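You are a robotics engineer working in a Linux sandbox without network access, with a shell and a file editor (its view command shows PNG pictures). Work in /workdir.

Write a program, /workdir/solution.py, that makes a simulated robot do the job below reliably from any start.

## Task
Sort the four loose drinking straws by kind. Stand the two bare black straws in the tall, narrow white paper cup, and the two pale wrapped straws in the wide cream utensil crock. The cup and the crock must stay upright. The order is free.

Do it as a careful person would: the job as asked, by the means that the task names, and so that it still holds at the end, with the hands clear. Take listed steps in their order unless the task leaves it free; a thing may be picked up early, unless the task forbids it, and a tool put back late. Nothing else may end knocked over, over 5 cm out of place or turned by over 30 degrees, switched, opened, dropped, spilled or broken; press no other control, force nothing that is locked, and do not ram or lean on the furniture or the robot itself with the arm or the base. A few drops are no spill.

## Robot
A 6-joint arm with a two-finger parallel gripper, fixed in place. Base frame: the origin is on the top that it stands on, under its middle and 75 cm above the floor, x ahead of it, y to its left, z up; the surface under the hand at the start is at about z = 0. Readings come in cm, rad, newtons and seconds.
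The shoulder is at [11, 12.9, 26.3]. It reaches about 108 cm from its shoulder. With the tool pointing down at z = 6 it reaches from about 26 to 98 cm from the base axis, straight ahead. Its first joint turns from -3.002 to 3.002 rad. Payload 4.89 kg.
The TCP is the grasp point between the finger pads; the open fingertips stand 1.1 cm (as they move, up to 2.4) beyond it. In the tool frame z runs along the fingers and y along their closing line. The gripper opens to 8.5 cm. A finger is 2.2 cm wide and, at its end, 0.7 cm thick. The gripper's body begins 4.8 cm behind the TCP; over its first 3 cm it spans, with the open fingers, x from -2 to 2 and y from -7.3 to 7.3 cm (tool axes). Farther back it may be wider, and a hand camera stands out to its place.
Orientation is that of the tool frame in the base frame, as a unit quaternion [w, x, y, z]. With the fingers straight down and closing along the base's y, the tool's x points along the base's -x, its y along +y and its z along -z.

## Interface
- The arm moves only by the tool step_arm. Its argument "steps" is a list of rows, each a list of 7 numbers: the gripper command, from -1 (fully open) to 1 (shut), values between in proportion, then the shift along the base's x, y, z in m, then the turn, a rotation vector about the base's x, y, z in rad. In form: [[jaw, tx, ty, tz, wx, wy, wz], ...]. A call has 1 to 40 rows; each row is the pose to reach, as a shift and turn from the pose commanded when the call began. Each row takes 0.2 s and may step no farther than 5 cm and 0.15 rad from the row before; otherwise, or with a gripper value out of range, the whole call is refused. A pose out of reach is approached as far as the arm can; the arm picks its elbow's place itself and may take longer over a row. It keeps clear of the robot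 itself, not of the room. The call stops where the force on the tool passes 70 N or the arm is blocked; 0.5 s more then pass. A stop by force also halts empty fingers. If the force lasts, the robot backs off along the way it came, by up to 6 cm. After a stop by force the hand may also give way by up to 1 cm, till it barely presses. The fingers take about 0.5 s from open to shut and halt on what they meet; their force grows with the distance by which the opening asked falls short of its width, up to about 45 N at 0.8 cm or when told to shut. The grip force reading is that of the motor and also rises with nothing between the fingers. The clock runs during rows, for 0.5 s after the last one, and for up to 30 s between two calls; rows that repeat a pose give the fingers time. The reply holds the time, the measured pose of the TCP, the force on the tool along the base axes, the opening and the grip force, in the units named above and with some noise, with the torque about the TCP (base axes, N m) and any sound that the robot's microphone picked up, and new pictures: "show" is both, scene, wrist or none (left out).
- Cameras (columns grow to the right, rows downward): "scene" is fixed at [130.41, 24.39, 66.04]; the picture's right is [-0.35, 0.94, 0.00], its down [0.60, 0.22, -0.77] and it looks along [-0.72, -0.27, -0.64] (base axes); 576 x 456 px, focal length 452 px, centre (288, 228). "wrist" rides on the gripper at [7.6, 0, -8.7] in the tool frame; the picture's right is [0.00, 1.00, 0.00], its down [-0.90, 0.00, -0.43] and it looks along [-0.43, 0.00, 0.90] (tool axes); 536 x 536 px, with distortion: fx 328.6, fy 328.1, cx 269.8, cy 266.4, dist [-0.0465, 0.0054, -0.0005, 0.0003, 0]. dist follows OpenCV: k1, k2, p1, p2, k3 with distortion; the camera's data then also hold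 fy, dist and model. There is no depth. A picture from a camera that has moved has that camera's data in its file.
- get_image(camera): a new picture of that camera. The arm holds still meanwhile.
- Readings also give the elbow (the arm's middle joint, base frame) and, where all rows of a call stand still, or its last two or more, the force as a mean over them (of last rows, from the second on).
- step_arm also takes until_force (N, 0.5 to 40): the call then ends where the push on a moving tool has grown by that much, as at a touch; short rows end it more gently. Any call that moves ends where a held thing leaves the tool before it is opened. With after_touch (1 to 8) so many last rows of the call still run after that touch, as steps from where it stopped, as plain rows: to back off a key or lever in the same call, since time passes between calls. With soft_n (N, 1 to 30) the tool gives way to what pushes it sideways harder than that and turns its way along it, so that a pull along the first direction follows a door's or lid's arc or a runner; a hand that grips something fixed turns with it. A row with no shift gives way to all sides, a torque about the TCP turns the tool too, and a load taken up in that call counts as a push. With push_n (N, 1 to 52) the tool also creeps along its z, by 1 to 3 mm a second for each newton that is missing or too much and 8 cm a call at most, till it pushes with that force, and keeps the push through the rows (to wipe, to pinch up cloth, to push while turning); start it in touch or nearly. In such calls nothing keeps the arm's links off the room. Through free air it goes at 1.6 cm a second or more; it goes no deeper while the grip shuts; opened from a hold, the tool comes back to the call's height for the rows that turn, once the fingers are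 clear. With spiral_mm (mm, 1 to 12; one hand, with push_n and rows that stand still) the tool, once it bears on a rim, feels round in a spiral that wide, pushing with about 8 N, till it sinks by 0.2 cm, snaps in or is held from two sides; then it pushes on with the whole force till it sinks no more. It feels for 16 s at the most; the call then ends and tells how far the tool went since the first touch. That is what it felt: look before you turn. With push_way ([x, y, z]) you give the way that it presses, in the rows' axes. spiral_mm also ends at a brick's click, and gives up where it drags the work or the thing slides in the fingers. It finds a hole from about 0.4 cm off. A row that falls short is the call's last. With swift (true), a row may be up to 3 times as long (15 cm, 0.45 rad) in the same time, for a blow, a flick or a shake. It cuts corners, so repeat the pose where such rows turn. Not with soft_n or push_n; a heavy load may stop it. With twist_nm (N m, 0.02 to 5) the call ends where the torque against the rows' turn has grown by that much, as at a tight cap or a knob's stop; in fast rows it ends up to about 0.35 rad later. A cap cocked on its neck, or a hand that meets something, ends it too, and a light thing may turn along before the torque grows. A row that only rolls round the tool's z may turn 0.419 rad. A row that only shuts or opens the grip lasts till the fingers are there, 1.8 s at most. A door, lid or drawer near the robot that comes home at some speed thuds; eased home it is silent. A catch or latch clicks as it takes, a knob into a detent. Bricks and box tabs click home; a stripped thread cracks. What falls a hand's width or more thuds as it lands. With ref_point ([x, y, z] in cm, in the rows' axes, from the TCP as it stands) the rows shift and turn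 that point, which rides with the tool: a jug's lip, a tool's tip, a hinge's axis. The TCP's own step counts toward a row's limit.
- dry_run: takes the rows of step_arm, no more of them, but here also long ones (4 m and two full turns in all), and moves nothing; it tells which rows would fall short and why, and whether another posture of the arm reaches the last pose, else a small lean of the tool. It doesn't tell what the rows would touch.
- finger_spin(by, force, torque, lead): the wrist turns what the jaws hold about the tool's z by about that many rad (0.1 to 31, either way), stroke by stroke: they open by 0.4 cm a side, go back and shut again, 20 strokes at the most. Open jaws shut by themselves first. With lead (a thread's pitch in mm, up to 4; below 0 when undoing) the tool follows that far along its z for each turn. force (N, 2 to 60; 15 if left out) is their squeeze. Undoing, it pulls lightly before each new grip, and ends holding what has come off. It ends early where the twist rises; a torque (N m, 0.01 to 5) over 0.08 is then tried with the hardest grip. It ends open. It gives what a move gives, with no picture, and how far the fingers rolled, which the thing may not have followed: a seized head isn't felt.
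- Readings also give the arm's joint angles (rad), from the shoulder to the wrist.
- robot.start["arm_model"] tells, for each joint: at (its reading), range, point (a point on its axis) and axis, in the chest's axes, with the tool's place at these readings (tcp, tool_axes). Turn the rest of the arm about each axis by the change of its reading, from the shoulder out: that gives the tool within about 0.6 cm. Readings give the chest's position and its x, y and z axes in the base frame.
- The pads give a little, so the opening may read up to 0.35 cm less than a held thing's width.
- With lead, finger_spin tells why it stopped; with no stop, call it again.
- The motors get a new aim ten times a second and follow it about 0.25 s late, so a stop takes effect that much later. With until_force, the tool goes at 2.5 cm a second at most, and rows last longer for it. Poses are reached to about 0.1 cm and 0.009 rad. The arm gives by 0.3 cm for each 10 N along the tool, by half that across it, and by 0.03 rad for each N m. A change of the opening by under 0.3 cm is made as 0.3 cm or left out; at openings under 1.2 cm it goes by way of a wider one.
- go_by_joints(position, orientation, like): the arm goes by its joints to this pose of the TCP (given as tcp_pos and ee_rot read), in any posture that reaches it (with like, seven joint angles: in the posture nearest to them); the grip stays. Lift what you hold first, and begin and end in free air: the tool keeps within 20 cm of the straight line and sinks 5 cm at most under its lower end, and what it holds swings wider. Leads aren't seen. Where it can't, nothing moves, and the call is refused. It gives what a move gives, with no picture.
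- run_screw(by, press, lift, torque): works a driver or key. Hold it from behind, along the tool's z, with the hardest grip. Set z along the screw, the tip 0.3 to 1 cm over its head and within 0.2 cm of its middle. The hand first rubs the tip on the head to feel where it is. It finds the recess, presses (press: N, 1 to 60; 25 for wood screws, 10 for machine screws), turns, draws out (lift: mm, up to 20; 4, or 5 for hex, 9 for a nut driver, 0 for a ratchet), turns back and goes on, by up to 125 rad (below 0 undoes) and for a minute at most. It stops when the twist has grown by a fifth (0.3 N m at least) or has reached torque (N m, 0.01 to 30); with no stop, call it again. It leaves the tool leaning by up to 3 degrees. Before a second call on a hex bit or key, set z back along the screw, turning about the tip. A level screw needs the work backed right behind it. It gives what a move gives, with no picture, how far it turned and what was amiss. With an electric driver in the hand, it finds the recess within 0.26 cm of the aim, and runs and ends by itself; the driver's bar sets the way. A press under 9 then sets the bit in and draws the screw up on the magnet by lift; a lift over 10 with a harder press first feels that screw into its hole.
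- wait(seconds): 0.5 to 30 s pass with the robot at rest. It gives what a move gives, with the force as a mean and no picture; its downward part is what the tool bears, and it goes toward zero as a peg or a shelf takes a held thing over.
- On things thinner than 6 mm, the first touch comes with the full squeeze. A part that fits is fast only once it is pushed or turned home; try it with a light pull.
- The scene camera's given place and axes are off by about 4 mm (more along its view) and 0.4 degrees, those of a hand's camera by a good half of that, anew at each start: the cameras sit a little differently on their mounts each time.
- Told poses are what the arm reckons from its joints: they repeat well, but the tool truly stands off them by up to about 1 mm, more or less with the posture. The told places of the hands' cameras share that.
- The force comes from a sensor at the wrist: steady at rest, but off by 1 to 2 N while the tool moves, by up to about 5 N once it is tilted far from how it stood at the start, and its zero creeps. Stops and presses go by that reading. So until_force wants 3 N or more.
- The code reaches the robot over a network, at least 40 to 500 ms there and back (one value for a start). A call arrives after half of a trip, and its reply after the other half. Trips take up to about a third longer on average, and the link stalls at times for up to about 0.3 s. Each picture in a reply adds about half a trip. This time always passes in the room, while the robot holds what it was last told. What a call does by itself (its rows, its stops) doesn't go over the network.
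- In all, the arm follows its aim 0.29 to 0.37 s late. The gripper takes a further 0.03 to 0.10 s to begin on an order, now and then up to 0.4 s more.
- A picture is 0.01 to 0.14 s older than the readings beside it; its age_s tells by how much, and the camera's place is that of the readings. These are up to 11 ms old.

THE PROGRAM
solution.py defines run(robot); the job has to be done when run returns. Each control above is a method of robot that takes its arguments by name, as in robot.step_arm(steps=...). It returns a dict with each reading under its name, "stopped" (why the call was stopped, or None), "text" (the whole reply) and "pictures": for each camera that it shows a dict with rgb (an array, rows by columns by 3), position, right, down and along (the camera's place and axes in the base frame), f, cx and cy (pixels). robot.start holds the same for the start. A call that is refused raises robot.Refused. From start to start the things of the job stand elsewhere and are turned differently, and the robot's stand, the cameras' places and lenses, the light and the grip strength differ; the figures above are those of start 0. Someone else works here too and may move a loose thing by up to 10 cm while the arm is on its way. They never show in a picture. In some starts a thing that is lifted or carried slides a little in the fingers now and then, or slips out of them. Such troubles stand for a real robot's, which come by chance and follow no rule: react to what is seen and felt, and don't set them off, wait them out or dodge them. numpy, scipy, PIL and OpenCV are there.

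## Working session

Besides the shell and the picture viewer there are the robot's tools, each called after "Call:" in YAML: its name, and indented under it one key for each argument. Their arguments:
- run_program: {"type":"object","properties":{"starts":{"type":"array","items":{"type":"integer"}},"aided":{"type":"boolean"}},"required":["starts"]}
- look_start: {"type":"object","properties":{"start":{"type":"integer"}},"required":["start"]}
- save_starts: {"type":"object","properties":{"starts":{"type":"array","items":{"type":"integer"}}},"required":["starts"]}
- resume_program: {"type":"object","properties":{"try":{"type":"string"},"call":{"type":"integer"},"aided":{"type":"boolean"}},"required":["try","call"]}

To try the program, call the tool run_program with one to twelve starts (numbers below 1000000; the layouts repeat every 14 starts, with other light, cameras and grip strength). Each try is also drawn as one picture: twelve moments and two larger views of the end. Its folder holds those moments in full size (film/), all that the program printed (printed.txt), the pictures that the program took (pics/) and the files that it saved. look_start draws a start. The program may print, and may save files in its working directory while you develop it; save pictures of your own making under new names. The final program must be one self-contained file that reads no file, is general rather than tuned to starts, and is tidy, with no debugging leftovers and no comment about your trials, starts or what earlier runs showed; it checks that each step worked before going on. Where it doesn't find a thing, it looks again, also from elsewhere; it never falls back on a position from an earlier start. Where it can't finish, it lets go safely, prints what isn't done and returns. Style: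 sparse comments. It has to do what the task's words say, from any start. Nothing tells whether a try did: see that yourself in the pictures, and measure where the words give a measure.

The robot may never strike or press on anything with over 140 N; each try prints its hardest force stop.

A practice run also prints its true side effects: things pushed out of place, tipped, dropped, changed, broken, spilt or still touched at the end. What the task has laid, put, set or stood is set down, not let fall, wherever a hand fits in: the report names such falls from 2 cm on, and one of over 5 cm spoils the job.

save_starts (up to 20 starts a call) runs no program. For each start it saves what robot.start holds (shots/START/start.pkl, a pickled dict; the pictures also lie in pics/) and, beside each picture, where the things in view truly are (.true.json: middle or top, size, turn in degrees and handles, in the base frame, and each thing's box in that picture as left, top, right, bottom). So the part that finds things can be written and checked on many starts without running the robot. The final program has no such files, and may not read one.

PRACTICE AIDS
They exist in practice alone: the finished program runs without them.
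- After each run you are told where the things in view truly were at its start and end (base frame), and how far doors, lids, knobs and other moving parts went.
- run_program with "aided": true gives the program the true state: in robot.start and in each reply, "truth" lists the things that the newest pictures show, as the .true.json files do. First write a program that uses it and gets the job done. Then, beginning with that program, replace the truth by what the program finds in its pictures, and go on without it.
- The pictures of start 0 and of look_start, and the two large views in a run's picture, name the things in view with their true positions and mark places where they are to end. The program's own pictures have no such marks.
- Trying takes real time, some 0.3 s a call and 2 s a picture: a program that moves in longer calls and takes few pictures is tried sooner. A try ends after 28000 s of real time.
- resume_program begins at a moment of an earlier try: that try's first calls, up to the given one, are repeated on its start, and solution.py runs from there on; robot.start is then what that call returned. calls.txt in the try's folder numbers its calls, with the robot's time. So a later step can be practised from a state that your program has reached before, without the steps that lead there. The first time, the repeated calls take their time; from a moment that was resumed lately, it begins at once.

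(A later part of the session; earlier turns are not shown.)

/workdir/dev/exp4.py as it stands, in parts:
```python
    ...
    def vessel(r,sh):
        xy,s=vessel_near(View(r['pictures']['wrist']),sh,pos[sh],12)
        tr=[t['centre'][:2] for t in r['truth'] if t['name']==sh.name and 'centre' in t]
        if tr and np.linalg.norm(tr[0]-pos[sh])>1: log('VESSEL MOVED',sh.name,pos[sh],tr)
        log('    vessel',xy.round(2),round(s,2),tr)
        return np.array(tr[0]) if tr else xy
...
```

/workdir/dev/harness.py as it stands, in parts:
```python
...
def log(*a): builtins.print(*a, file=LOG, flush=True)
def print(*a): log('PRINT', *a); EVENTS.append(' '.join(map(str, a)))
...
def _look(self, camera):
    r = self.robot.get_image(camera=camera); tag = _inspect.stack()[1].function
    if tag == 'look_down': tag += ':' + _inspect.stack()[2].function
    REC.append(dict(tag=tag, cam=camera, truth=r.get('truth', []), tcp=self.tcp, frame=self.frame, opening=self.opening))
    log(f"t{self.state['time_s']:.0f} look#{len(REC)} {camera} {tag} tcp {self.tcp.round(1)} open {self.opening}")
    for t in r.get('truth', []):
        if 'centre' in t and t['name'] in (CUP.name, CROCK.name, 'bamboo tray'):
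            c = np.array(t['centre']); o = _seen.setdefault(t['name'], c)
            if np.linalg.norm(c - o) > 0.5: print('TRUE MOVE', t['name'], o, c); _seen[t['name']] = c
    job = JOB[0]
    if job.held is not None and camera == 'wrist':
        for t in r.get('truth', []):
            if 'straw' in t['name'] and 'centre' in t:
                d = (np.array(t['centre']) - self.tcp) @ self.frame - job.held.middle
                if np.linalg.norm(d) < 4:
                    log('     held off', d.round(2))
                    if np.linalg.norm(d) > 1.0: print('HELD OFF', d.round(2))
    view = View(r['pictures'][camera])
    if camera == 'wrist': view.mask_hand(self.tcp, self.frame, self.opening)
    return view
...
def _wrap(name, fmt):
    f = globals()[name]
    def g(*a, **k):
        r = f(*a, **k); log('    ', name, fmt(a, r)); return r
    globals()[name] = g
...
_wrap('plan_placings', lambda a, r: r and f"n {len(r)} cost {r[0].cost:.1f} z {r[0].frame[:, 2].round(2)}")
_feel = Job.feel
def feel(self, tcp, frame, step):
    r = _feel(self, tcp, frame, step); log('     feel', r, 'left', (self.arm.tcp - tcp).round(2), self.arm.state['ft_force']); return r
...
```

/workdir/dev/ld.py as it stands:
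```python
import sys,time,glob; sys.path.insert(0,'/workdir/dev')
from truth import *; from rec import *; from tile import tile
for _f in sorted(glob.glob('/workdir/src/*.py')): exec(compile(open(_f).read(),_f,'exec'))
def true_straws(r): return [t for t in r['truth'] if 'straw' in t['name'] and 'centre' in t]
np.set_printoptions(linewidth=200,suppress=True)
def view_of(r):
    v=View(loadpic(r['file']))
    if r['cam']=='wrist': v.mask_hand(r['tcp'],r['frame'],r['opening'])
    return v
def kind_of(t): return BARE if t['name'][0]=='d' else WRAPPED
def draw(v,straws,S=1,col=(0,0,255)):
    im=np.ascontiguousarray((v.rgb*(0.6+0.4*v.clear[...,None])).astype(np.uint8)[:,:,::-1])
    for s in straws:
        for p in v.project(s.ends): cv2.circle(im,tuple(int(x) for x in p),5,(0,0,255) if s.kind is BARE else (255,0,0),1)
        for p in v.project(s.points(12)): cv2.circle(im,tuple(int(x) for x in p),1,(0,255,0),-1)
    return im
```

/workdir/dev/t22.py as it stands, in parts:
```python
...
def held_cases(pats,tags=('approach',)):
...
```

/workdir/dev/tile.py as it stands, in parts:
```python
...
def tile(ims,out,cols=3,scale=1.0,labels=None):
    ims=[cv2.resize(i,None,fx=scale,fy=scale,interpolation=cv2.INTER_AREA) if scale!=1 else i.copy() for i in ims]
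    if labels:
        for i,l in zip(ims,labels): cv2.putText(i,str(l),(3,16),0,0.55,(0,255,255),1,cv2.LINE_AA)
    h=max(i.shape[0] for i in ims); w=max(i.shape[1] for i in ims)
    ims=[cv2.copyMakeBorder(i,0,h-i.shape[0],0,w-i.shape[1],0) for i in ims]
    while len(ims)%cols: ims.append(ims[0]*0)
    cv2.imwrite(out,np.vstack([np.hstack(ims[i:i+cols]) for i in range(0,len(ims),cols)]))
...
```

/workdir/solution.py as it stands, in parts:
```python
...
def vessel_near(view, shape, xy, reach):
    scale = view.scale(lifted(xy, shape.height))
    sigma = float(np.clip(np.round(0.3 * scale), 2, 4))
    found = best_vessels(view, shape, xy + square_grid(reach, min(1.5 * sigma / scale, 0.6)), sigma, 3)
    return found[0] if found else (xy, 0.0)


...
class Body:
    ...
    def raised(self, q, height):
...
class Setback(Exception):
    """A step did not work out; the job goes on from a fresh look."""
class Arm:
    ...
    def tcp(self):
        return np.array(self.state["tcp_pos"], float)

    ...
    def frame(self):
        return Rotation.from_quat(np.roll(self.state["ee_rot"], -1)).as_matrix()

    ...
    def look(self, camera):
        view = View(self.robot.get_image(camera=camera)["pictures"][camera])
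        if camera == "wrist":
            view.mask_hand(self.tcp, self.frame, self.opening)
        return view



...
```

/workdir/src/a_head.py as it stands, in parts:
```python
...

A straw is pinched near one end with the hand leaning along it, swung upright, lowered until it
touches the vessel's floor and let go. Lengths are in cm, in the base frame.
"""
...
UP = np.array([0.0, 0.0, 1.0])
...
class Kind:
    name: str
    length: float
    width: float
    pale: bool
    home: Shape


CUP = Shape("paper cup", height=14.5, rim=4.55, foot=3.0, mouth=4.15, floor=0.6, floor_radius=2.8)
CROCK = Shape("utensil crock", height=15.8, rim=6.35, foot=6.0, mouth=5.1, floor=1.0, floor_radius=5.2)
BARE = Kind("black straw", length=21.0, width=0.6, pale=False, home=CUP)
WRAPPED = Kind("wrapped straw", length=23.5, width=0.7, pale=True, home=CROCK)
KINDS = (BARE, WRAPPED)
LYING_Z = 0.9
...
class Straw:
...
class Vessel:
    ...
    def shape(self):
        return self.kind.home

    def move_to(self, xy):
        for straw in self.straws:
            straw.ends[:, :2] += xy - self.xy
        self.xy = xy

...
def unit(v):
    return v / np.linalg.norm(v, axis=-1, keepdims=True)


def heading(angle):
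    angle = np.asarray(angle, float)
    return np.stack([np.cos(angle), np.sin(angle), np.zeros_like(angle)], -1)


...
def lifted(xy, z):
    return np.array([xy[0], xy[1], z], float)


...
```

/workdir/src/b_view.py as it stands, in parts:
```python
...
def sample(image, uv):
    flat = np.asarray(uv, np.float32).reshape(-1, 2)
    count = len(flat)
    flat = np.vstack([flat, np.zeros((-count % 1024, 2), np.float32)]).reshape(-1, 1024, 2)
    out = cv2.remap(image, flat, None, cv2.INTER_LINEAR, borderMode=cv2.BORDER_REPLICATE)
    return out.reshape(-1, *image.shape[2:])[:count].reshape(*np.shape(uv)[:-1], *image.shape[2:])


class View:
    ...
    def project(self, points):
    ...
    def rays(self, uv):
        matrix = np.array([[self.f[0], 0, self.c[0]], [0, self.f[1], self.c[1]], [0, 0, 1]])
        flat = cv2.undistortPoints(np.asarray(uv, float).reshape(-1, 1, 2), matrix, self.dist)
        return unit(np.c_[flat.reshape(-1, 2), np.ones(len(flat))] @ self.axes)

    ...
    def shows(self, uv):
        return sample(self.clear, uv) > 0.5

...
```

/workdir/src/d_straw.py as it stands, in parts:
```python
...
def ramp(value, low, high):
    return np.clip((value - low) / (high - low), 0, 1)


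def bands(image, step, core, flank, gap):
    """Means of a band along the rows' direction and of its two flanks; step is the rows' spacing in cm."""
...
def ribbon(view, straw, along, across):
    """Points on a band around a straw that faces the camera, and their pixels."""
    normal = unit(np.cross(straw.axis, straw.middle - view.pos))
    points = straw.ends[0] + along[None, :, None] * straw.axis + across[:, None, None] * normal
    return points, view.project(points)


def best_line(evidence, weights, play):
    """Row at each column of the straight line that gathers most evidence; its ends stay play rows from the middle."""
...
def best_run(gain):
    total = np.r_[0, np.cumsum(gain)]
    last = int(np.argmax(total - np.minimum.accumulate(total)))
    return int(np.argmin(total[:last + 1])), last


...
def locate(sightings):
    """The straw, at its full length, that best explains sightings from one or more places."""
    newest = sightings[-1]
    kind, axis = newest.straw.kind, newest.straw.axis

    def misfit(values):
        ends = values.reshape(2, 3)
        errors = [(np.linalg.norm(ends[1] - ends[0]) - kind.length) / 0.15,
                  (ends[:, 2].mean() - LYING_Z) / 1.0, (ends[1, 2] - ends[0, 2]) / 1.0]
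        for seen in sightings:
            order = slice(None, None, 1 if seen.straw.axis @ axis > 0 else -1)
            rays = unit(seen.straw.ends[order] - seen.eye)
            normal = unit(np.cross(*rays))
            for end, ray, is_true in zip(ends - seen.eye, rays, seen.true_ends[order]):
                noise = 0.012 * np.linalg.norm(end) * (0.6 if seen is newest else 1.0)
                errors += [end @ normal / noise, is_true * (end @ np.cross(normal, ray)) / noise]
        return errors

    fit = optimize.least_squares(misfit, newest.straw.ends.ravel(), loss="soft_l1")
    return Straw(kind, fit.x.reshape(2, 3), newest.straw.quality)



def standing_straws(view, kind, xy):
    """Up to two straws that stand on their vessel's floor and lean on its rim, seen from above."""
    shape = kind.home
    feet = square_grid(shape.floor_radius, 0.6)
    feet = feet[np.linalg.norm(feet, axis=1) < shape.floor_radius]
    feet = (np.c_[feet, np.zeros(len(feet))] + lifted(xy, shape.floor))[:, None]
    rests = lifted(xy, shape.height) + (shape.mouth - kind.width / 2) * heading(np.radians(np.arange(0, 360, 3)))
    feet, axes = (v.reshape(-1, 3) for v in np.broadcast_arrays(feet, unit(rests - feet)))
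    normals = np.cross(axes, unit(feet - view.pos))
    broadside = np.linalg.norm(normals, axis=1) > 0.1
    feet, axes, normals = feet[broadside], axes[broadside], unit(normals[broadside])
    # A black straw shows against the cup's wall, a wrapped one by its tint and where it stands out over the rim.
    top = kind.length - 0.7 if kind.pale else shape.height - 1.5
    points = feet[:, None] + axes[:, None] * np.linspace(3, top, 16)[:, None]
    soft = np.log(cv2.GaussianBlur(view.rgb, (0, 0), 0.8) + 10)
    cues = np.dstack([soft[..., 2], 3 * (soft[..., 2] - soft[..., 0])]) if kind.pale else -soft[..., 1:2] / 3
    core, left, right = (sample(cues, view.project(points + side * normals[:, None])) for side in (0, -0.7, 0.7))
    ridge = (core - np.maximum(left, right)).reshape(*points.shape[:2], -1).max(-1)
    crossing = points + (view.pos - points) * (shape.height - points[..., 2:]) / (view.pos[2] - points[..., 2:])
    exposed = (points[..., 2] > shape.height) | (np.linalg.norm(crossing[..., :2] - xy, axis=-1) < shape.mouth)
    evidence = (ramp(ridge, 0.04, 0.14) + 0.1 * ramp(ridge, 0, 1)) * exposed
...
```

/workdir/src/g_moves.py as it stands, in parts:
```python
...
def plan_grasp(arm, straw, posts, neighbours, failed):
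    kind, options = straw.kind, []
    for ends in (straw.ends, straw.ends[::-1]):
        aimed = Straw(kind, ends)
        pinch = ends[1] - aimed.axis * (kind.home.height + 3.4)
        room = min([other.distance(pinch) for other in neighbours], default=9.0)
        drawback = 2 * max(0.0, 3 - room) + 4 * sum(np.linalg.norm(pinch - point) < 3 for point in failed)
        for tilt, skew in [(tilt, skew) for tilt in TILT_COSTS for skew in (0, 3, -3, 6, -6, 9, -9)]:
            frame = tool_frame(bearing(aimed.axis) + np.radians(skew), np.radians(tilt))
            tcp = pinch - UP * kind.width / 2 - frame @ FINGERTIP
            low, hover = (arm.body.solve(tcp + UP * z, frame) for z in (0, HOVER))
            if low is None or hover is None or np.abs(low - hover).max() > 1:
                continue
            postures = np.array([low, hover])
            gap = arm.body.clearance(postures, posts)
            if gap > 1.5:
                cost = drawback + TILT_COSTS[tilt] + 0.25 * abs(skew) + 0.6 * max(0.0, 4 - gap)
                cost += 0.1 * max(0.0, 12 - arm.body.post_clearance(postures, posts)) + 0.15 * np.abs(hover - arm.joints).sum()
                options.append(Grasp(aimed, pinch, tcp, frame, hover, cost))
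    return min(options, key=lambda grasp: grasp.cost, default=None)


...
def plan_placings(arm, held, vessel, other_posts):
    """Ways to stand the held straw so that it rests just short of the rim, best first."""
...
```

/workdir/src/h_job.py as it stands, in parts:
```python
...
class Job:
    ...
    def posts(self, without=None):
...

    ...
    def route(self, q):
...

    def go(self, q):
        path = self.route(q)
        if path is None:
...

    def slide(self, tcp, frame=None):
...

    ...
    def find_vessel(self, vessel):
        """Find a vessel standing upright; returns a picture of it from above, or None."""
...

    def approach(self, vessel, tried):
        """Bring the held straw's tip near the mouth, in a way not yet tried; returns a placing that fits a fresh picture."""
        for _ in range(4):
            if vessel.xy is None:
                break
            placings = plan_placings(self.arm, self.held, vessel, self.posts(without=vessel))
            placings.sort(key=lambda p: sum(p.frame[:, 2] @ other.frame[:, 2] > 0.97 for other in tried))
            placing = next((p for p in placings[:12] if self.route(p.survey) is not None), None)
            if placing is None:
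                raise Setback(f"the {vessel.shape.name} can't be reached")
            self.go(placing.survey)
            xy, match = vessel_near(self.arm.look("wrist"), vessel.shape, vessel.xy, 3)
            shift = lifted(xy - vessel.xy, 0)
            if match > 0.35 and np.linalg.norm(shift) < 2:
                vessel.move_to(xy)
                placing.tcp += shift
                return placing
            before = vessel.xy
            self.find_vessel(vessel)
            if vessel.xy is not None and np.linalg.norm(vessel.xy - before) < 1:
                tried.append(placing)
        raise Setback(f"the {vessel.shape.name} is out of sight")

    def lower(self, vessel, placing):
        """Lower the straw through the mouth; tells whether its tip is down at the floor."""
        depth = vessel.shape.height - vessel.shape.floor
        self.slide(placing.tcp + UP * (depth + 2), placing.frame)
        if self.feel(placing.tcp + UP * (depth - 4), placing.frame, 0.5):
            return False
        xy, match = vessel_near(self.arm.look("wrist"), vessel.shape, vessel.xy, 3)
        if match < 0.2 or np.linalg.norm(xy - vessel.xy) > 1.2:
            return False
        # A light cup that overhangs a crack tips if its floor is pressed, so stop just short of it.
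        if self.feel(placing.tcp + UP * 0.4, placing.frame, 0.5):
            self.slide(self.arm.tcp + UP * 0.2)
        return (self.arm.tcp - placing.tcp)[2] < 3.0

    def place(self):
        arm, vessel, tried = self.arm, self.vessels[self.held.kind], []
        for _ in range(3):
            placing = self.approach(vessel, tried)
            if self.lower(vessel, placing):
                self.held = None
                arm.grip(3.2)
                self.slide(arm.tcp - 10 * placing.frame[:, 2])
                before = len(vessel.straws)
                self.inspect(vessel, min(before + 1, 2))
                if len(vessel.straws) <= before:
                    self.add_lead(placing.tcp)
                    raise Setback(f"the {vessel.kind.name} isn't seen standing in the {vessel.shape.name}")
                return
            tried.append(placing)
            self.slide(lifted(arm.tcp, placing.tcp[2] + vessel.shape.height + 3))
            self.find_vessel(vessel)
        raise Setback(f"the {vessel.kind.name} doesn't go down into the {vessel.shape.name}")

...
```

View /workdir/dev/t.png

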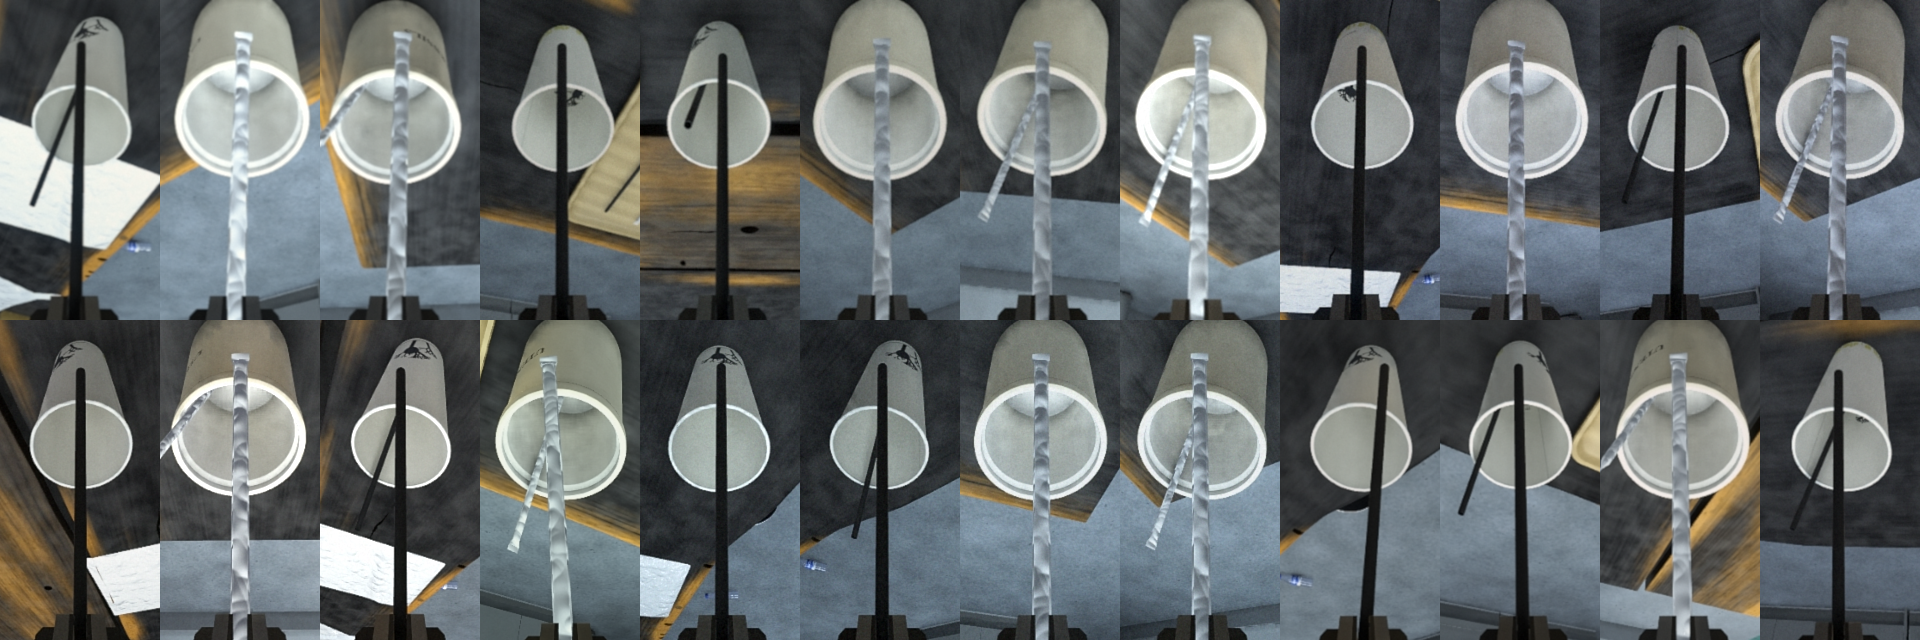

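```bash
cd /workdir; python - <<'E'
p='src/d_straw.py'; s=open(p).read()
s=s.replace('''    return Straw(kind, fit.x.reshape(2, 3), newest.straw.quality)



''','''    return Straw(kind, fit.x.reshape(2, 3), newest.straw.quality)


def held_tip(view, free):
    """Tip of a held straw's free part as it shows against a vessel, taken to have turned about the pinch; or None."""
    step, length = 0.05, np.linalg.norm(free.ends[1] - free.ends[0])
    along = np.arange(6, length + 8, 0.1)
    _, uv = ribbon(view, free, along, np.arange(-2.5, 2.5, step))
    red, green, blue = cv2.split(np.log(cv2.blur(sample(view.rgb, uv), (3, 1)) + 10))
    core, left, right = bands(3 * (blue - red) if free.kind.pale else -green / 3, step, 0.4, 0.3, 0.7)
    evidence = ramp(core - np.maximum(left, right), 0.03, 0.12 if free.kind.pale else 0.3)
    _, left, right = bands(red, step, 0.4, 0.3, 0.9)
    backed = (np.minimum(left, right) > 4.3) & view.shows(uv)
    rows = best_line(evidence * backed, along < length, 25)
    line = rows, np.arange(len(along))
    first, last = best_run(np.where(backed[line], evidence[line] - 0.45, -0.1))
    if last - first < 15 or not backed[line][last:last + 5].all() or last + 5 > len(along):
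        return None
    ray = view.rays(uv[line][last - 1])[0]
    nearest = view.pos + ray * ((free.ends[0] - view.pos) @ ray)
    return nearest + ray * np.sqrt(length ** 2 - np.sum((nearest - free.ends[0]) ** 2))


''')
open(p,'w').write(s)
E
cat > dev/t23.py <<'E'
import sys; __name__='x'
exec(open('/workdir/dev/t22.py').read())
out={BARE:[],WRAPPED:[]}; ims=[]; piv=np.radians(float(sys.argv[2]))
for r,held,pinch in held_cases(['010_*','014_*','009_*','011_*'],(sys.argv[1],)):
    if r['opening']<0.3: continue
    v=view_of(r); W=lambda p:r['tcp']+p@r['frame'].T
    guess=pinch+Rotation.from_rotvec([0,piv,0]).apply(held.ends[1]-pinch)
    tip=held_tip(v,Straw(held.kind,W(np.array([pinch,guess]))))
    e=None if tip is None else (tip-W(held.ends[1]))@r['frame']@np.cross([0,1,0],held.axis)
    out[held.kind].append(e)
    if len(ims)<24 and (e is None or abs(e)>0.9):
        im=cv2.imread(r['file'])
        if tip is not None: cv2.circle(im,tuple(int(x) for x in v.project(tip)),3,(0,0,255),-1)
        ims.append(im[:200,190:350])
for k in out: print(k.name,' '.join('N' if e is None else f"{e:.1f}" for e in out[k]))
if ims: tile(ims,'dev/t.png',12,1.0,['']*len(ims))
E
python dev/t23.py approach 0
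```

```text
black straw 0.1 N 0.1 -0.5 -1.1 N -0.1 0.1 -0.1 N -1.0 N 0.1 N N 0.1 -0.4 N 0.1 N 0.2 N 0.5 N 0.1 N -0.1 -0.1 -0.5 -0.5 -0.0 -0.0 0.2 N -0.2 -0.2 N N -0.1 -0.2 -0.1 N -0.1 -0.1 -0.1 -0.4 N N N N N N -1.2 -1.4 N N N N -0.3 -0.7 0.0 0.1 -0.1 -0.2 0.2 0.3 0.4 0.6 0.1 N 0.3 N 0.1 N 0.4 N 1.3 N 0.2 0.1 N -0.2 0.1 0.1 -0.1
wrapped straw 0.2 0.2 -0.1 -0.4 0.2 0.1 -0.4 0.0 0.1 0.1 -0.1 0.0 0.0 0.1 -0.8 0.2 -0.5 -0.7 -0.1 -0.1 0.6 0.6 0.2 0.1 0.1 0.1 -0.3 -0.2 -0.5 -0.6 -0.2 -0.3 0.0 0.0 -0.3 -0.4 -0.3 -0.8 -0.3 -0.3 0.1 0.1 -0.4 -0.5 -0.5 -0.2 -1.1 -0.6 0.0 -0.1 -0.2 -0.3 0.3 0.2 0.4 0.2 -0.3 -0.1 0.3 -0.1 0.1 1.2 -0.0 0.8 -0.5 -0.0 -0.3 -0.6 -0.3 -0.4 -0.3 -0.5 0.0 -0.1
```

View /workdir/dev/t.png

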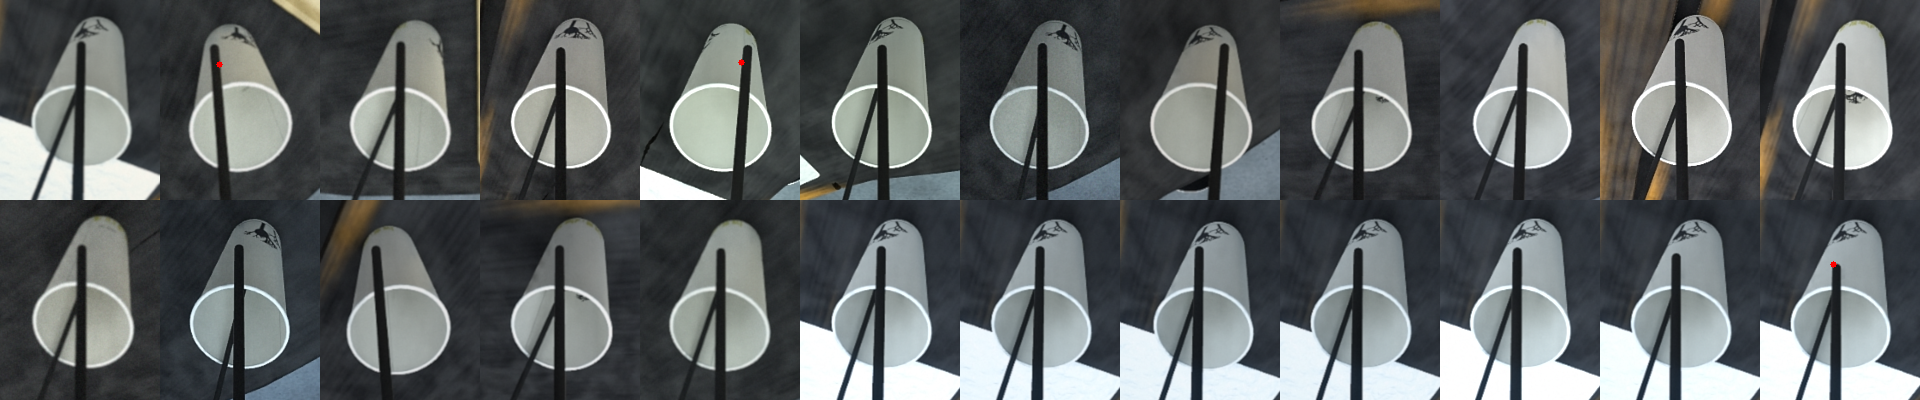

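```bash
cd /workdir; python - <<'E'
p='src/d_straw.py'; s=open(p).read()
old=s[s.index("    evidence = ramp(core - np.maximum(left, right), 0.03, 0.12"):s.index("    ray = view.rays(uv[line]")]
new='''    full = 0.12 if free.kind.pale else 0.3
    rows = best_line((core - np.maximum(left, right)).clip(0, 1.5 * full), along < length, 25)
    line = rows, np.arange(len(along))
    profile = ramp(core - np.minimum(left, right), full / 4, full)[line]
    backed = (np.maximum(*bands(red, step, 0.4, 0.3, 0.7)[1:]) > 4.3)[line] & view.shows(uv[line])
    first, last = best_run(np.where(backed, profile - 0.55, -0.1))
    if last - first < 15 or backed[last:last + 5].sum() < 5:
        return None
'''
s=s.replace(old,new); open(p,'w').write(s)
E
python dev/t23.py approach 15;python dev/t23.py lower 0; python dev/t23.py approach 0
```

```text
black straw 0.0 0.2 0.0 -0.6 -0.1 0.3 -0.1 0.0 -0.2 -0.2 -0.1 0.1 0.1 0.1 -0.0 0.0 -0.4 -0.2 0.0 0.1 0.2 N 0.4 0.1 0.1 0.0 -0.2 -0.2 -0.6 -0.6 -0.1 -0.1 0.1 0.0 -0.2 -0.2 -0.1 -0.1 -0.1 -0.2 -0.1 -0.2 -0.2 -0.2 -0.2 -0.6 -0.2 -0.2 -0.2 -0.2 -0.3 -0.6 -1.3 -1.5 -1.6 -0.2 -0.2 -0.1 -0.3 -0.7 -0.1 0.0 -0.2 -0.3 0.2 0.3 0.4 0.5 0.0 -0.1 0.3 0.3 0.0 0.0 0.3 1.0 1.3 N 0.1 0.0 0.0 -0.2 0.0 -0.1 -0.1
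wrapped straw 0.3 0.3 -0.1 -0.3 0.1 0.1 -0.3 0.0 0.3 0.1 -0.1 0.0 0.0 0.2 0.0 0.1 -0.3 -0.7 -0.1 0.0 0.6 0.7 0.5 0.1 0.1 0.1 -0.2 -0.2 -0.6 -0.5 -0.1 0.2 0.0 0.0 -0.3 -0.3 -0.2 -0.7 -0.2 -0.4 0.1 0.1 0.6 -0.5 -0.4 -0.1 -1.1 -0.6 0.0 -0.1 -0.2 -0.3 0.4 0.3 0.4 0.3 -0.2 0.0 0.4 -0.1 0.1 1.3 -0.0 1.3 -0.5 0.0 -0.2 -0.6 -0.2 -0.3 -0.2 -0.6 0.0 N
black straw 0.1 0.2 0.3 -0.5 -0.2 0.2 -0.1 0.1 -0.1 -0.1 -0.1 0.1 0.1 0.1 0.1 0.1 -0.3 -0.2 0.1 0.1 0.2 0.5 0.5 0.3 0.1 0.0 0.1 -0.1 -0.5 -0.5 0.1 -0.1 0.2 0.1 -0.2 -0.2 0.0 -0.2 -0.1 -0.1 -0.2 -0.2 -0.2 -0.5 -0.1 -0.1 -0.1 -0.2 -0.1 -0.6 -1.2 -1.5 -1.5 -0.1 0.0 -0.1 -0.4 -0.6 -0.1 0.1 -0.2 -0.1 0.3 N 0.4 0.5 0.0 0.0 0.4 0.3 0.1 0.0 0.3 0.8 0.2 0.1 0.2 N N
wrapped straw 0.1 0.3 -0.3 -0.5 0.3 -0.1 -0.5 -0.3 0.4 0.1 -0.0 -0.1 0.0 0.0 -0.0 0.1 -0.6 -1.1 -0.1 0.0 0.5 0.5 0.5 0.1 0.1 0.1 0.1 -0.2 -0.4 -0.7 -0.1 -0.2 0.1 -0.1 -0.3 -0.4 -0.8 -0.8 -0.3 -0.3 0.2 0.1 -0.4 -0.5 -0.7 -0.1 -1.1 -0.5 0.1 -0.1 -0.2 -0.3 0.4 0.4 0.4 0.2 -0.2 -0.1 0.4 -0.3 0.1 0.9 0.0 -0.9 -0.4 -0.3 -0.7 -0.5 -0.5 -0.3 -0.7 0.0 0.0
black straw 0.1 0.3 0.1 -0.6 -1.5 0.3 -0.0 0.1 -0.1 -0.1 -1.5 0.1 0.3 0.3 -0.0 0.1 -0.4 -0.2 0.1 0.2 0.3 N 0.5 0.2 0.1 0.1 -0.1 -0.1 -0.5 -0.5 -0.0 -0.0 0.2 0.1 -0.2 -0.2 -0.0 0.0 0.0 -0.2 -0.1 -0.1 -0.1 -0.2 -0.1 -0.5 -0.1 -0.1 -0.2 -0.2 -0.2 -0.6 -1.2 -1.4 -1.5 -0.1 -0.1 -0.1 -0.3 -0.6 0.0 0.1 -0.2 -0.2 0.2 0.3 0.5 0.6 0.1 -0.0 0.4 0.4 0.1 0.1 0.4 1.0 1.4 N 0.2 0.1 0.2 -0.2 0.1 -0.0 -0.1
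wrapped straw 0.2 0.2 -0.1 -0.4 0.2 0.1 -0.4 0.0 0.2 0.1 -0.1 0.8 0.0 0.1 0.0 0.2 -0.5 -0.7 -0.1 0.0 0.6 0.6 0.4 0.1 0.2 0.1 -0.3 -0.2 -0.5 -0.5 -0.2 0.4 0.0 0.1 -0.3 -0.4 -0.2 -0.7 -0.3 -0.3 0.2 0.2 -0.4 -0.5 -0.5 -0.1 -1.1 -0.5 0.0 -0.1 -0.2 -0.3 0.3 0.2 0.4 0.3 -0.2 -0.1 0.3 -0.1 0.1 1.3 -0.0 1.3 -0.5 -0.0 -0.3 -0.6 -0.3 -0.4 -0.3 -0.5 0.0 1.4
```

View /workdir/dev/t.png

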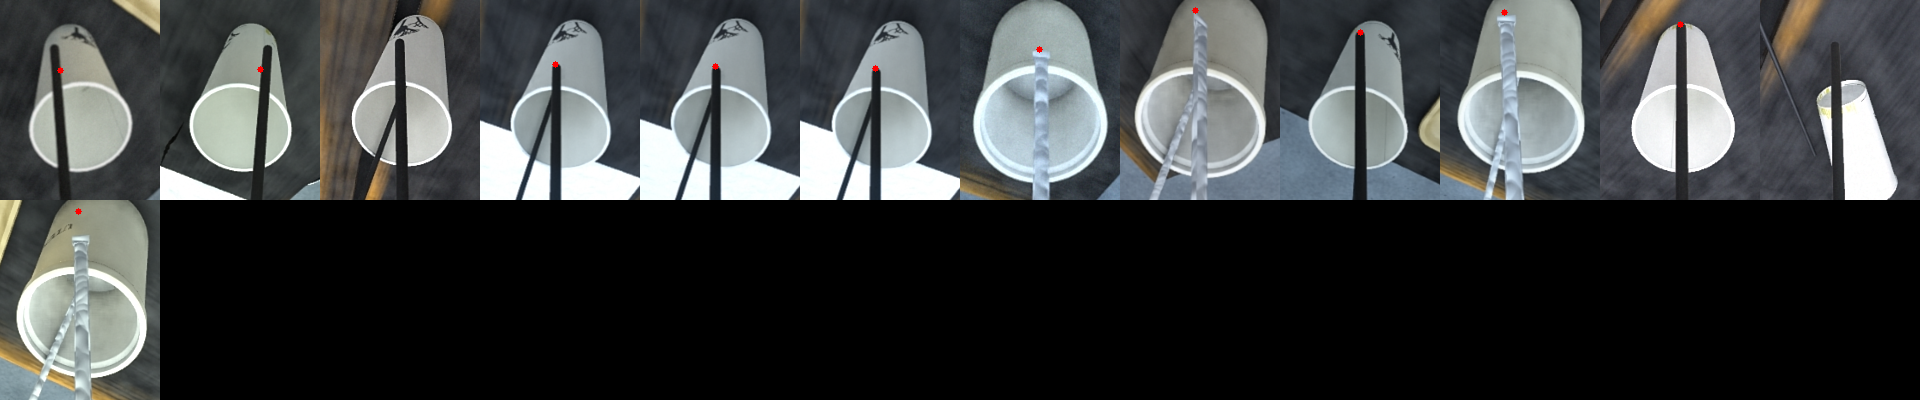

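```bash
cd /workdir; python - <<'E'
p='src/a_head.py'; s=open(p).read()
s=s.replace('''    pale: bool
    home: Shape

''','''    pale: bool
    home: Shape

    @property
    def free(self):
        """Length from the pinch to the tip, which keeps the fingers above the vessel's rim."""
        return self.home.height + 3.4

''')
s=s.replace('''A straw is pinched near one end with the hand leaning along it, swung upright, lowered until it
touches the vessel's floor and let go. Lengths are in cm, in the base frame.''','''A straw is pinched near one end with the hand leaning along it, swung upright, lowered to the
vessel's floor and let go. Lengths are in cm, in the base frame.''')
open(p,'w').write(s)
p='src/g_moves.py'; s=open(p).read()
s=s.replace("aimed.axis * (kind.home.height + 3.4)","aimed.axis * kind.free")
open(p,'w').write(s)
p='src/h_job.py'; s=open(p).read()
old=s[s.index("    def approach(self, vessel, tried):"):s.index("    def lower(self, vessel, placing):")]
new='''    def check_tip(self, view):
        """Tells whether the held straw's tip shows where it should; takes note of a straw that has turned."""
        arm, held, kind = self.arm, self.held, self.held.kind
        free = held.ends[1] - np.outer([kind.free, 0], held.axis)
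        tip = held_tip(view, Straw(kind, arm.tcp + free @ arm.frame.T))
        if tip is None:
            return False
        tip = (tip - arm.tcp) @ arm.frame
        if np.linalg.norm(tip - free[1]) < 1.2:
            return True
        self.held = Straw(kind, tip - np.outer([kind.length, 0], unit(tip - free[0])))
        return False

    def approach(self, vessel, tried):
        """Bring the held straw's tip near the mouth, by an untried way; returns a placing that fits the picture."""
        for _ in range(5):
            if vessel.xy is None:
                break
            placings = plan_placings(self.arm, self.held, vessel, self.posts(without=vessel))
            placings.sort(key=lambda p: sum(p.frame[:, 2] @ other.frame[:, 2] > 0.97 for other in tried))
            placing = next((p for p in placings[:12] if self.route(p.survey) is not None), None)
            if placing is None:
                raise Setback(f"the {vessel.shape.name} can't be reached")
            self.go(placing.survey)
            tried.append(placing)
            view = self.arm.look("wrist")
            xy, match = vessel_near(view, vessel.shape, vessel.xy, 3)
            if match < 0.35 or np.linalg.norm(xy - vessel.xy) > 2:
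                self.find_vessel(vessel)
                continue
            placing.tcp += lifted(xy - vessel.xy, 0)
            vessel.move_to(xy)
            if self.check_tip(view):
                return placing
        raise Setback(f"the {vessel.kind.name} can't be lined up with the {vessel.shape.name}")

'''
s=s.replace(old,new).replace("            tried.append(placing)\n            self.slide(lifted(arm.tcp, placing.tcp[2]","            self.slide(lifted(arm.tcp, placing.tcp[2]")
open(p,'w').write(s)
p='dev/harness.py'; s=open(p).read()
s=s.replace("_feel = Job.feel\n","""_wrap('held_tip', lambda a, r: None if r is None else round(float(np.linalg.norm(r - a[1].ends[1])), 2))
_ct = Job.check_tip
def check_tip(self, view):
    h = self.held; r = _ct(self, view)
    if not r: print('tip', 'unseen' if h is self.held else (self.held.ends[1] - h.ends[1]).round(1))
    return r
Job.check_tip = check_tip
_feel = Job.feel
""")
s=s.replace("if np.linalg.norm(d) > 1.0: print('HELD OFF', d.round(2))","if np.linalg.norm(d) > 0.8 and tag == 'lower': print('HELD OFF', d.round(2))")
open(p,'w').write(s)
E
cat > dev/sab3.py <<'E'
def SABOTAGE(job):
    rng = np.random.default_rng(int(abs(job.arm.tcp.sum()) * 1000))
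    arm = job.arm; st = dict(n=0); modes = list(rng.permutation(['pivot', 'vessel', 'straw', 'bump'])) + [None] * 30
    pick0 = job.pick
    def pick(seen):
        mode = modes.pop(0); shift = rng.uniform(3, 10) * heading(rng.uniform(0, 6.28))
        EVENTS.append(f'[{mode}]'); log('SAB', mode, shift)
        if mode == 'straw':
            seen.straw.ends = seen.straw.ends + shift; seen.eye = seen.eye + shift
        pick0(seen); h = job.held
        if mode == 'vessel':
            v = job.vessels[h.kind]; v.move_to(v.xy + shift[:2])
        if mode == 'pivot':
            pinch = h.ends[1] - h.axis * h.kind.free; a = np.radians(rng.choice([-1, 1]) * rng.uniform(5, 15))
            job.held = Straw(h.kind, pinch + Rotation.from_rotvec([0, a, 0]).apply(h.ends - pinch))
        if mode == 'bump':
            # really turn the straw in the fingers: pitch the hand so that the tip is pushed by the tray
            g = job.grasp; job.go(g.hover); a = np.radians(rng.uniform(5, 9))
            fr = g.frame @ Rotation.from_rotvec([0, -a, 0]).as_matrix()
            arm.slide(g.tcp + UP * 8, fr); arm.slide(g.tcp + UP * 0.7, fr, 0.3, until_force=15); arm.slide(g.tcp + UP * 8, fr)
            job.go(arm.body.raised(arm.joints, 21))
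    job.pick = pick
E
cat src/*.py dev/harness.py dev/sab3.py > solution.py
```

```text
(no output)
```

Call:
run_program:
  starts: [0,1,2,3,5,6,10,11]
  aided: true

```text
start 0: the program ran to its end; ended at 304 s after 159 calls; force stops 0; side effects: none; picture: runs/019_start0/film.png
truly, at the start (base frame, cm): drinking straw middle [56.3, -5.0, 0.9], turned 90.0 degrees; paper cup top [39.2, 6.3, 0.6], turned 135.0 degrees; drinking straw middle [70.3, -5.0, 0.9], turned 90.0 degrees; wrapped straw middle [63.3, -5.0, 0.9], turned 90.0 degrees; wrapped straw middle [77.3, -5.0, 0.9], turned 90.0 degrees; paper cup middle [39.2, 6.3, 7.3], turned 135.0 degrees; bamboo tray middle [66.8, -4.0, 0.8], turned 0.0 degrees; utensil crock middle [96.3, -3.2, 8.0], turned 115.0 degrees
truly, at the end (base frame, cm): drinking straw middle [42.1, 6.5, 10.8], turned 3.0 degrees; paper cup top [39.2, 6.3, 0.6], turned 135.0 degrees; drinking straw middle [40.1, 9.1, 10.9], turned -105.0 degrees; wrapped straw middle [100.6, -2.0, 12.4], turned -166.0 degrees; wrapped straw middle [99.7, -5.9, 12.3], turned 143.0 degrees; paper cup middle [39.2, 6.3, 7.3], turned 135.0 degrees
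[vessel] | [bump] | tip unseen | tip unseen | tip unseen | tip unseen | tip unseen | the black straw can't be lined up with the paper cup | [straw] | [pivot] | tip [-2.3 -0.   2.8] | [None] | DONE

start 1: the program ran to its end; ended at 427 s after 193 calls; force stops 0; side effects: none; picture: runs/019_start1/film.png
truly, at the start (base frame, cm): drinking straw middle [75.0, 1.1, 0.9], turned 180.0 degrees; drinking straw middle [75.0, 15.1, 0.9], turned 180.0 degrees; wrapped straw middle [75.0, 8.1, 0.9], turned 180.0 degrees; wrapped straw middle [75.0, 22.1, 0.9], turned 180.0 degrees; utensil crock middle [61.6, 53.3, 8.0], turned 169.0 degrees
truly, at the end (base frame, cm): drinking straw middle [73.3, -11.9, 10.8], turned 31.0 degrees; paper cup top [71.0, -13.5, 0.6], turned -80.0 degrees; drinking straw middle [73.9, -13.7, 10.8], turned -29.0 degrees; wrapped straw middle [65.8, 54.0, 12.4], turned 21.0 degrees; wrapped straw middle [63.4, 57.2, 12.3], turned 69.0 degrees; paper cup middle [71.0, -13.5, 7.3], turned -80.0 degrees
[vessel] | [straw] | [bump] | tip unseen | tip unseen | tip unseen | tip unseen | tip unseen | the black straw can't be lined up with the paper cup | [pivot] | tip [-1.5 -0.1  0.7] | tip [ 2.4  0.7 -1.2] | tip unseen | tip unseen | tip unseen | the wrapped straw can't be lined up with the utensil crock | [None] | [None] | DONE

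start 2: the program ran to its end; ended at 339 s after 156 calls; force stops 0; side effects: none; picture: runs/019_start2/film.png
truly, at the start (base frame, cm): drinking straw middle [60.9, -14.5, 0.9], turned 180.0 degrees; drinking straw middle [60.9, -0.5, 0.9], turned 180.0 degrees; wrapped straw middle [60.9, -7.5, 0.9], turned 180.0 degrees; wrapped straw middle [60.9, 6.5, 0.9], turned 180.0 degrees; bamboo tray middle [59.9, -4.0, 0.8], turned 90.0 degrees; utensil crock middle [40.9, 45.9, 8.0], turned 83.0 degrees
truly, at the end (base frame, cm): drinking straw middle [43.5, -32.1, 10.9], turned 97.0 degrees; paper cup top [43.3, -29.1, 0.6], turned 70.0 degrees; drinking straw middle [46.1, -27.9, 10.9], turned -152.0 degrees; wrapped straw middle [43.8, 49.1, 12.4], turned -131.0 degrees; wrapped straw middle [41.2, 50.2, 12.4], turned -93.0 degrees; paper cup middle [43.3, -29.1, 7.3], turned 70.0 degrees
[straw] | [bump] | tip unseen | tip unseen | tip unseen | tip unseen | tip unseen | the wrapped straw can't be lined up with the utensil crock | [vessel] | [pivot] | tip [ 2.   0.1 -1.7] | [None] | DONE

start 3: the program ran to its end; ended at 381 s after 187 calls; force stops 0; side effects: none; picture: runs/019_start3/film.png
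truly, at the start (base frame, cm): drinking straw middle [45.2, -25.5, 0.9], turned 135.0 degrees; paper cup top [17.9, -55.8, 0.6], turned 75.0 degrees; drinking straw middle [55.1, -15.6, 0.9], turned 135.0 degrees; wrapped straw middle [50.1, -20.6, 0.9], turned 135.0 degrees; wrapped straw middle [60.0, -10.7, 0.9], turned 135.0 degrees; bamboo tray middle [51.9, -17.4, 0.8], turned 45.0 degrees; paper cup middle [17.9, -55.8, 7.3], turned 75.0 degrees
truly, at the end (base frame, cm): drinking straw middle [15.1, -56.8, 10.9], turned 18.0 degrees; paper cup top [17.9, -55.8, 0.6], turned 75.0 degrees; drinking straw middle [19.5, -58.2, 10.8], turned -53.0 degrees; wrapped straw middle [94.2, 1.9, 12.4], turned 136.0 degrees; wrapped straw middle [93.6, 8.3, 12.4], turned 63.0 degrees; paper cup middle [17.9, -55.8, 7.3], turned 75.0 degrees
[pivot] | tip unseen | tip unseen | tip unseen | tip unseen | tip unseen | the black straw can't be lined up with the paper cup | [vessel] | [straw] | [bump] | tip unseen | tip unseen | tip unseen | tip unseen | tip unseen | the wrapped straw can't be lined up with the utensil crock | [None] | [None] | DONE

start 5: the program ran to its end; ended at 449 s after 198 calls; force stops 0; side effects: none; picture: runs/019_start5/film.png
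truly, at the start (base frame, cm): drinking straw middle [75.0, -2.0, 0.9], turned -180.0 degrees; paper cup top [74.2, -35.4, 0.6], turned 2.0 degrees; drinking straw middle [75.0, 12.0, 0.9], turned -180.0 degrees; wrapped straw middle [75.0, 5.0, 0.9], turned -180.0 degrees; wrapped straw middle [75.0, 19.0, 0.9], turned -180.0 degrees; paper cup middle [74.2, -35.4, 7.3], turned 2.0 degrees
truly, at the end (base frame, cm): drinking straw middle [75.2, -38.2, 10.9], turned -69.0 degrees; paper cup top [74.2, -35.4, 0.6], turned 2.0 degrees; drinking straw middle [77.1, -34.8, 10.9], turned 19.0 degrees; paper cup middle [74.2, -35.4, 7.3], turned 2.0 degrees
[straw] | the wrapped straw isn't where it was | [bump] | tip unseen | tip unseen | tip unseen | tip unseen | tip unseen | the black straw can't be lined up with the paper cup | [vessel] | [pivot] | tip unseen | tip unseen | tip unseen | tip [ 0.7 -1.2 -0.3] | tip unseen | the black straw can't be lined up with the paper cup | [None] | [None] | [None] | DONE

start 6: the program ran to its end; ended at 305 s after 146 calls; force stops 0; side effects: none; picture: runs/019_start6/film.png
truly, at the start (base frame, cm): drinking straw middle [50.1, -20.7, 0.9], turned 135.0 degrees; paper cup top [23.6, -51.2, 0.6], turned -116.0 degrees; drinking straw middle [60.0, -10.8, 0.9], turned 135.0 degrees; wrapped straw middle [55.0, -15.7, 0.9], turned 135.0 degrees; crock top [86.6, 17.7, 1.0], turned 9.0 degrees; wrapped straw middle [64.9, -5.8, 0.9], turned 135.0 degrees; paper cup middle [23.6, -51.2, 7.3], turned -116.0 degrees; bamboo tray middle [56.8, -12.5, 0.8], turned 45.0 degrees
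truly, at the end (base frame, cm): drinking straw middle [22.3, -53.9, 10.9], turned 63.0 degrees; paper cup top [23.6, -51.2, 0.6], turned -116.0 degrees; drinking straw middle [25.9, -53.0, 10.8], turned 143.0 degrees; wrapped straw middle [87.3, 22.0, 12.4], turned -97.0 degrees; crock top [86.6, 17.7, 1.0], turned 9.0 degrees; wrapped straw middle [90.8, 16.4, 12.4], turned 158.0 degrees; paper cup middle [23.6, -51.2, 7.3], turned -116.0 degrees
[straw] | [pivot] | tip [-1.8 -0.3  2. ] | [vessel] | [bump] | tip unseen | tip [ 1.2 -0.5 -1.2] | DONE

start 10: the program ran to its end; ended at 240 s after 129 calls; force stops 0; side effects: none; picture: runs/019_start10/film.png
truly, at the start (base frame, cm): drinking straw middle [50.0, -47.5, 0.9], turned -180.0 degrees; drinking straw middle [50.0, -33.5, 0.9], turned -180.0 degrees; wrapped straw middle [50.0, -40.5, 0.9], turned -180.0 degrees; crock top [46.1, -5.4, 1.0], turned 139.0 degrees; wrapped straw middle [50.0, -26.5, 0.9], turned -180.0 degrees; utensil crock middle [46.1, -5.4, 8.0], turned 139.0 degrees; bamboo tray middle [49.0, -37.0, 0.8], turned 90.0 degrees
truly, at the end (base frame, cm): drinking straw middle [32.0, -85.6, 10.9], turned 109.0 degrees; paper cup top [31.1, -82.8, 0.6], turned -53.0 degrees; drinking straw middle [34.1, -83.2, 10.9], turned 175.0 degrees; wrapped straw middle [50.3, -4.6, 12.3], turned -169.0 degrees; wrapped straw middle [49.4, -8.3, 12.4], turned 143.0 degrees; paper cup middle [31.1, -82.8, 7.3], turned -53.0 degrees
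[bump] | tip [ 0.9  0.  -0.9] | [pivot] | tip [-2.2  0.2  2.5] | [vessel] | [straw] | DONE

start 11: the program ran to its end; ended at 293 s after 157 calls; force stops 0; side effects: none; picture: runs/019_start11/film.png
truly, at the start (base frame, cm): drinking straw middle [56.0, -5.0, 0.9], turned 90.0 degrees; paper cup top [37.0, -11.1, 0.6], turned -67.0 degrees; drinking straw middle [70.0, -5.0, 0.9], turned 90.0 degrees; wrapped straw middle [63.0, -5.0, 0.9], turned 90.0 degrees; wrapped straw middle [77.0, -5.0, 0.9], turned 90.0 degrees; paper cup middle [37.0, -11.1, 7.3], turned -67.0 degrees; bamboo tray middle [66.5, -4.0, 0.8], turned 0.0 degrees
truly, at the end (base frame, cm): drinking straw middle [35.3, -13.6, 10.9], turned 58.0 degrees; paper cup top [37.0, -11.1, 0.6], turned -67.0 degrees; drinking straw middle [37.9, -8.1, 11.0], turned -97.0 degrees; wrapped straw middle [106.6, 3.3, 12.4], turned 77.0 degrees; wrapped straw middle [105.8, 11.9, 12.4], turned 95.0 degrees; paper cup middle [37.0, -11.1, 7.3], turned -67.0 degrees
[pivot] | tip [-2.1 -0.1  2.4] | [straw] | [bump] | tip unseen | tip unseen | tip unseen | tip [ 1.2  0.1 -1.2] | tip unseen | the wrapped straw can't be lined up with the utensil crock | [vessel] | [None] | DONE
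```

```bash
cd /workdir; cat > dev/t24.py <<'E'
import re,glob,sys,numpy as np
E=[]
for pat in sys.argv[1:]:
  for d in sorted(glob.glob('/workdir/runs/'+pat)):
    L=open(d+'/log.txt').read().split('\n')
    for a,b in zip(L,L[1:]):
        if 'wrist lower' in a and 'held off' in b:
            v=np.array(b.split('[')[1].split(']')[0].split(),float); E.append([v@[.68,0,.73],v@[.73,0,-.68],v[1]])
E=np.array(E); print(len(E)); print(np.percentile(E,[0,5,25,50,75,95,100],axis=0).round(2))
E
python dev/t24.py '009_*' '010_*' '018_*'; python dev/t24.py '019_*'; grep -h -A2 "wrist lower" runs/019_*/log.txt -A4 | grep feel | awk '{print $2}' | sort | uniq -c
sed -i 's/self.feel(placing.tcp + UP \* 0.4, placing.frame, 0.5)/self.feel(placing.tcp + UP * 0.7, placing.frame, 0.5)/' src/h_job.py; cat src/*.py dev/harness.py dev/sab1.py > solution.py
```

```text
68
[[-0.52 -0.23 -0.33]
 [-0.39 -0.19 -0.11]
 [-0.25 -0.12 -0.04]
 [-0.12 -0.08  0.02]
 [ 0.07 -0.03  0.09]
 [ 0.18  0.03  0.15]
 [ 0.23  0.07  0.26]]
32
[[-0.34 -0.29 -0.15]
 [-0.32 -0.24 -0.13]
 [-0.2  -0.15 -0.05]
 [-0.06 -0.09  0.  ]
 [ 0.07 -0.05  0.11]
 [ 0.22  0.    0.2 ]
 [ 0.26  0.02  0.28]]
     32 False
```

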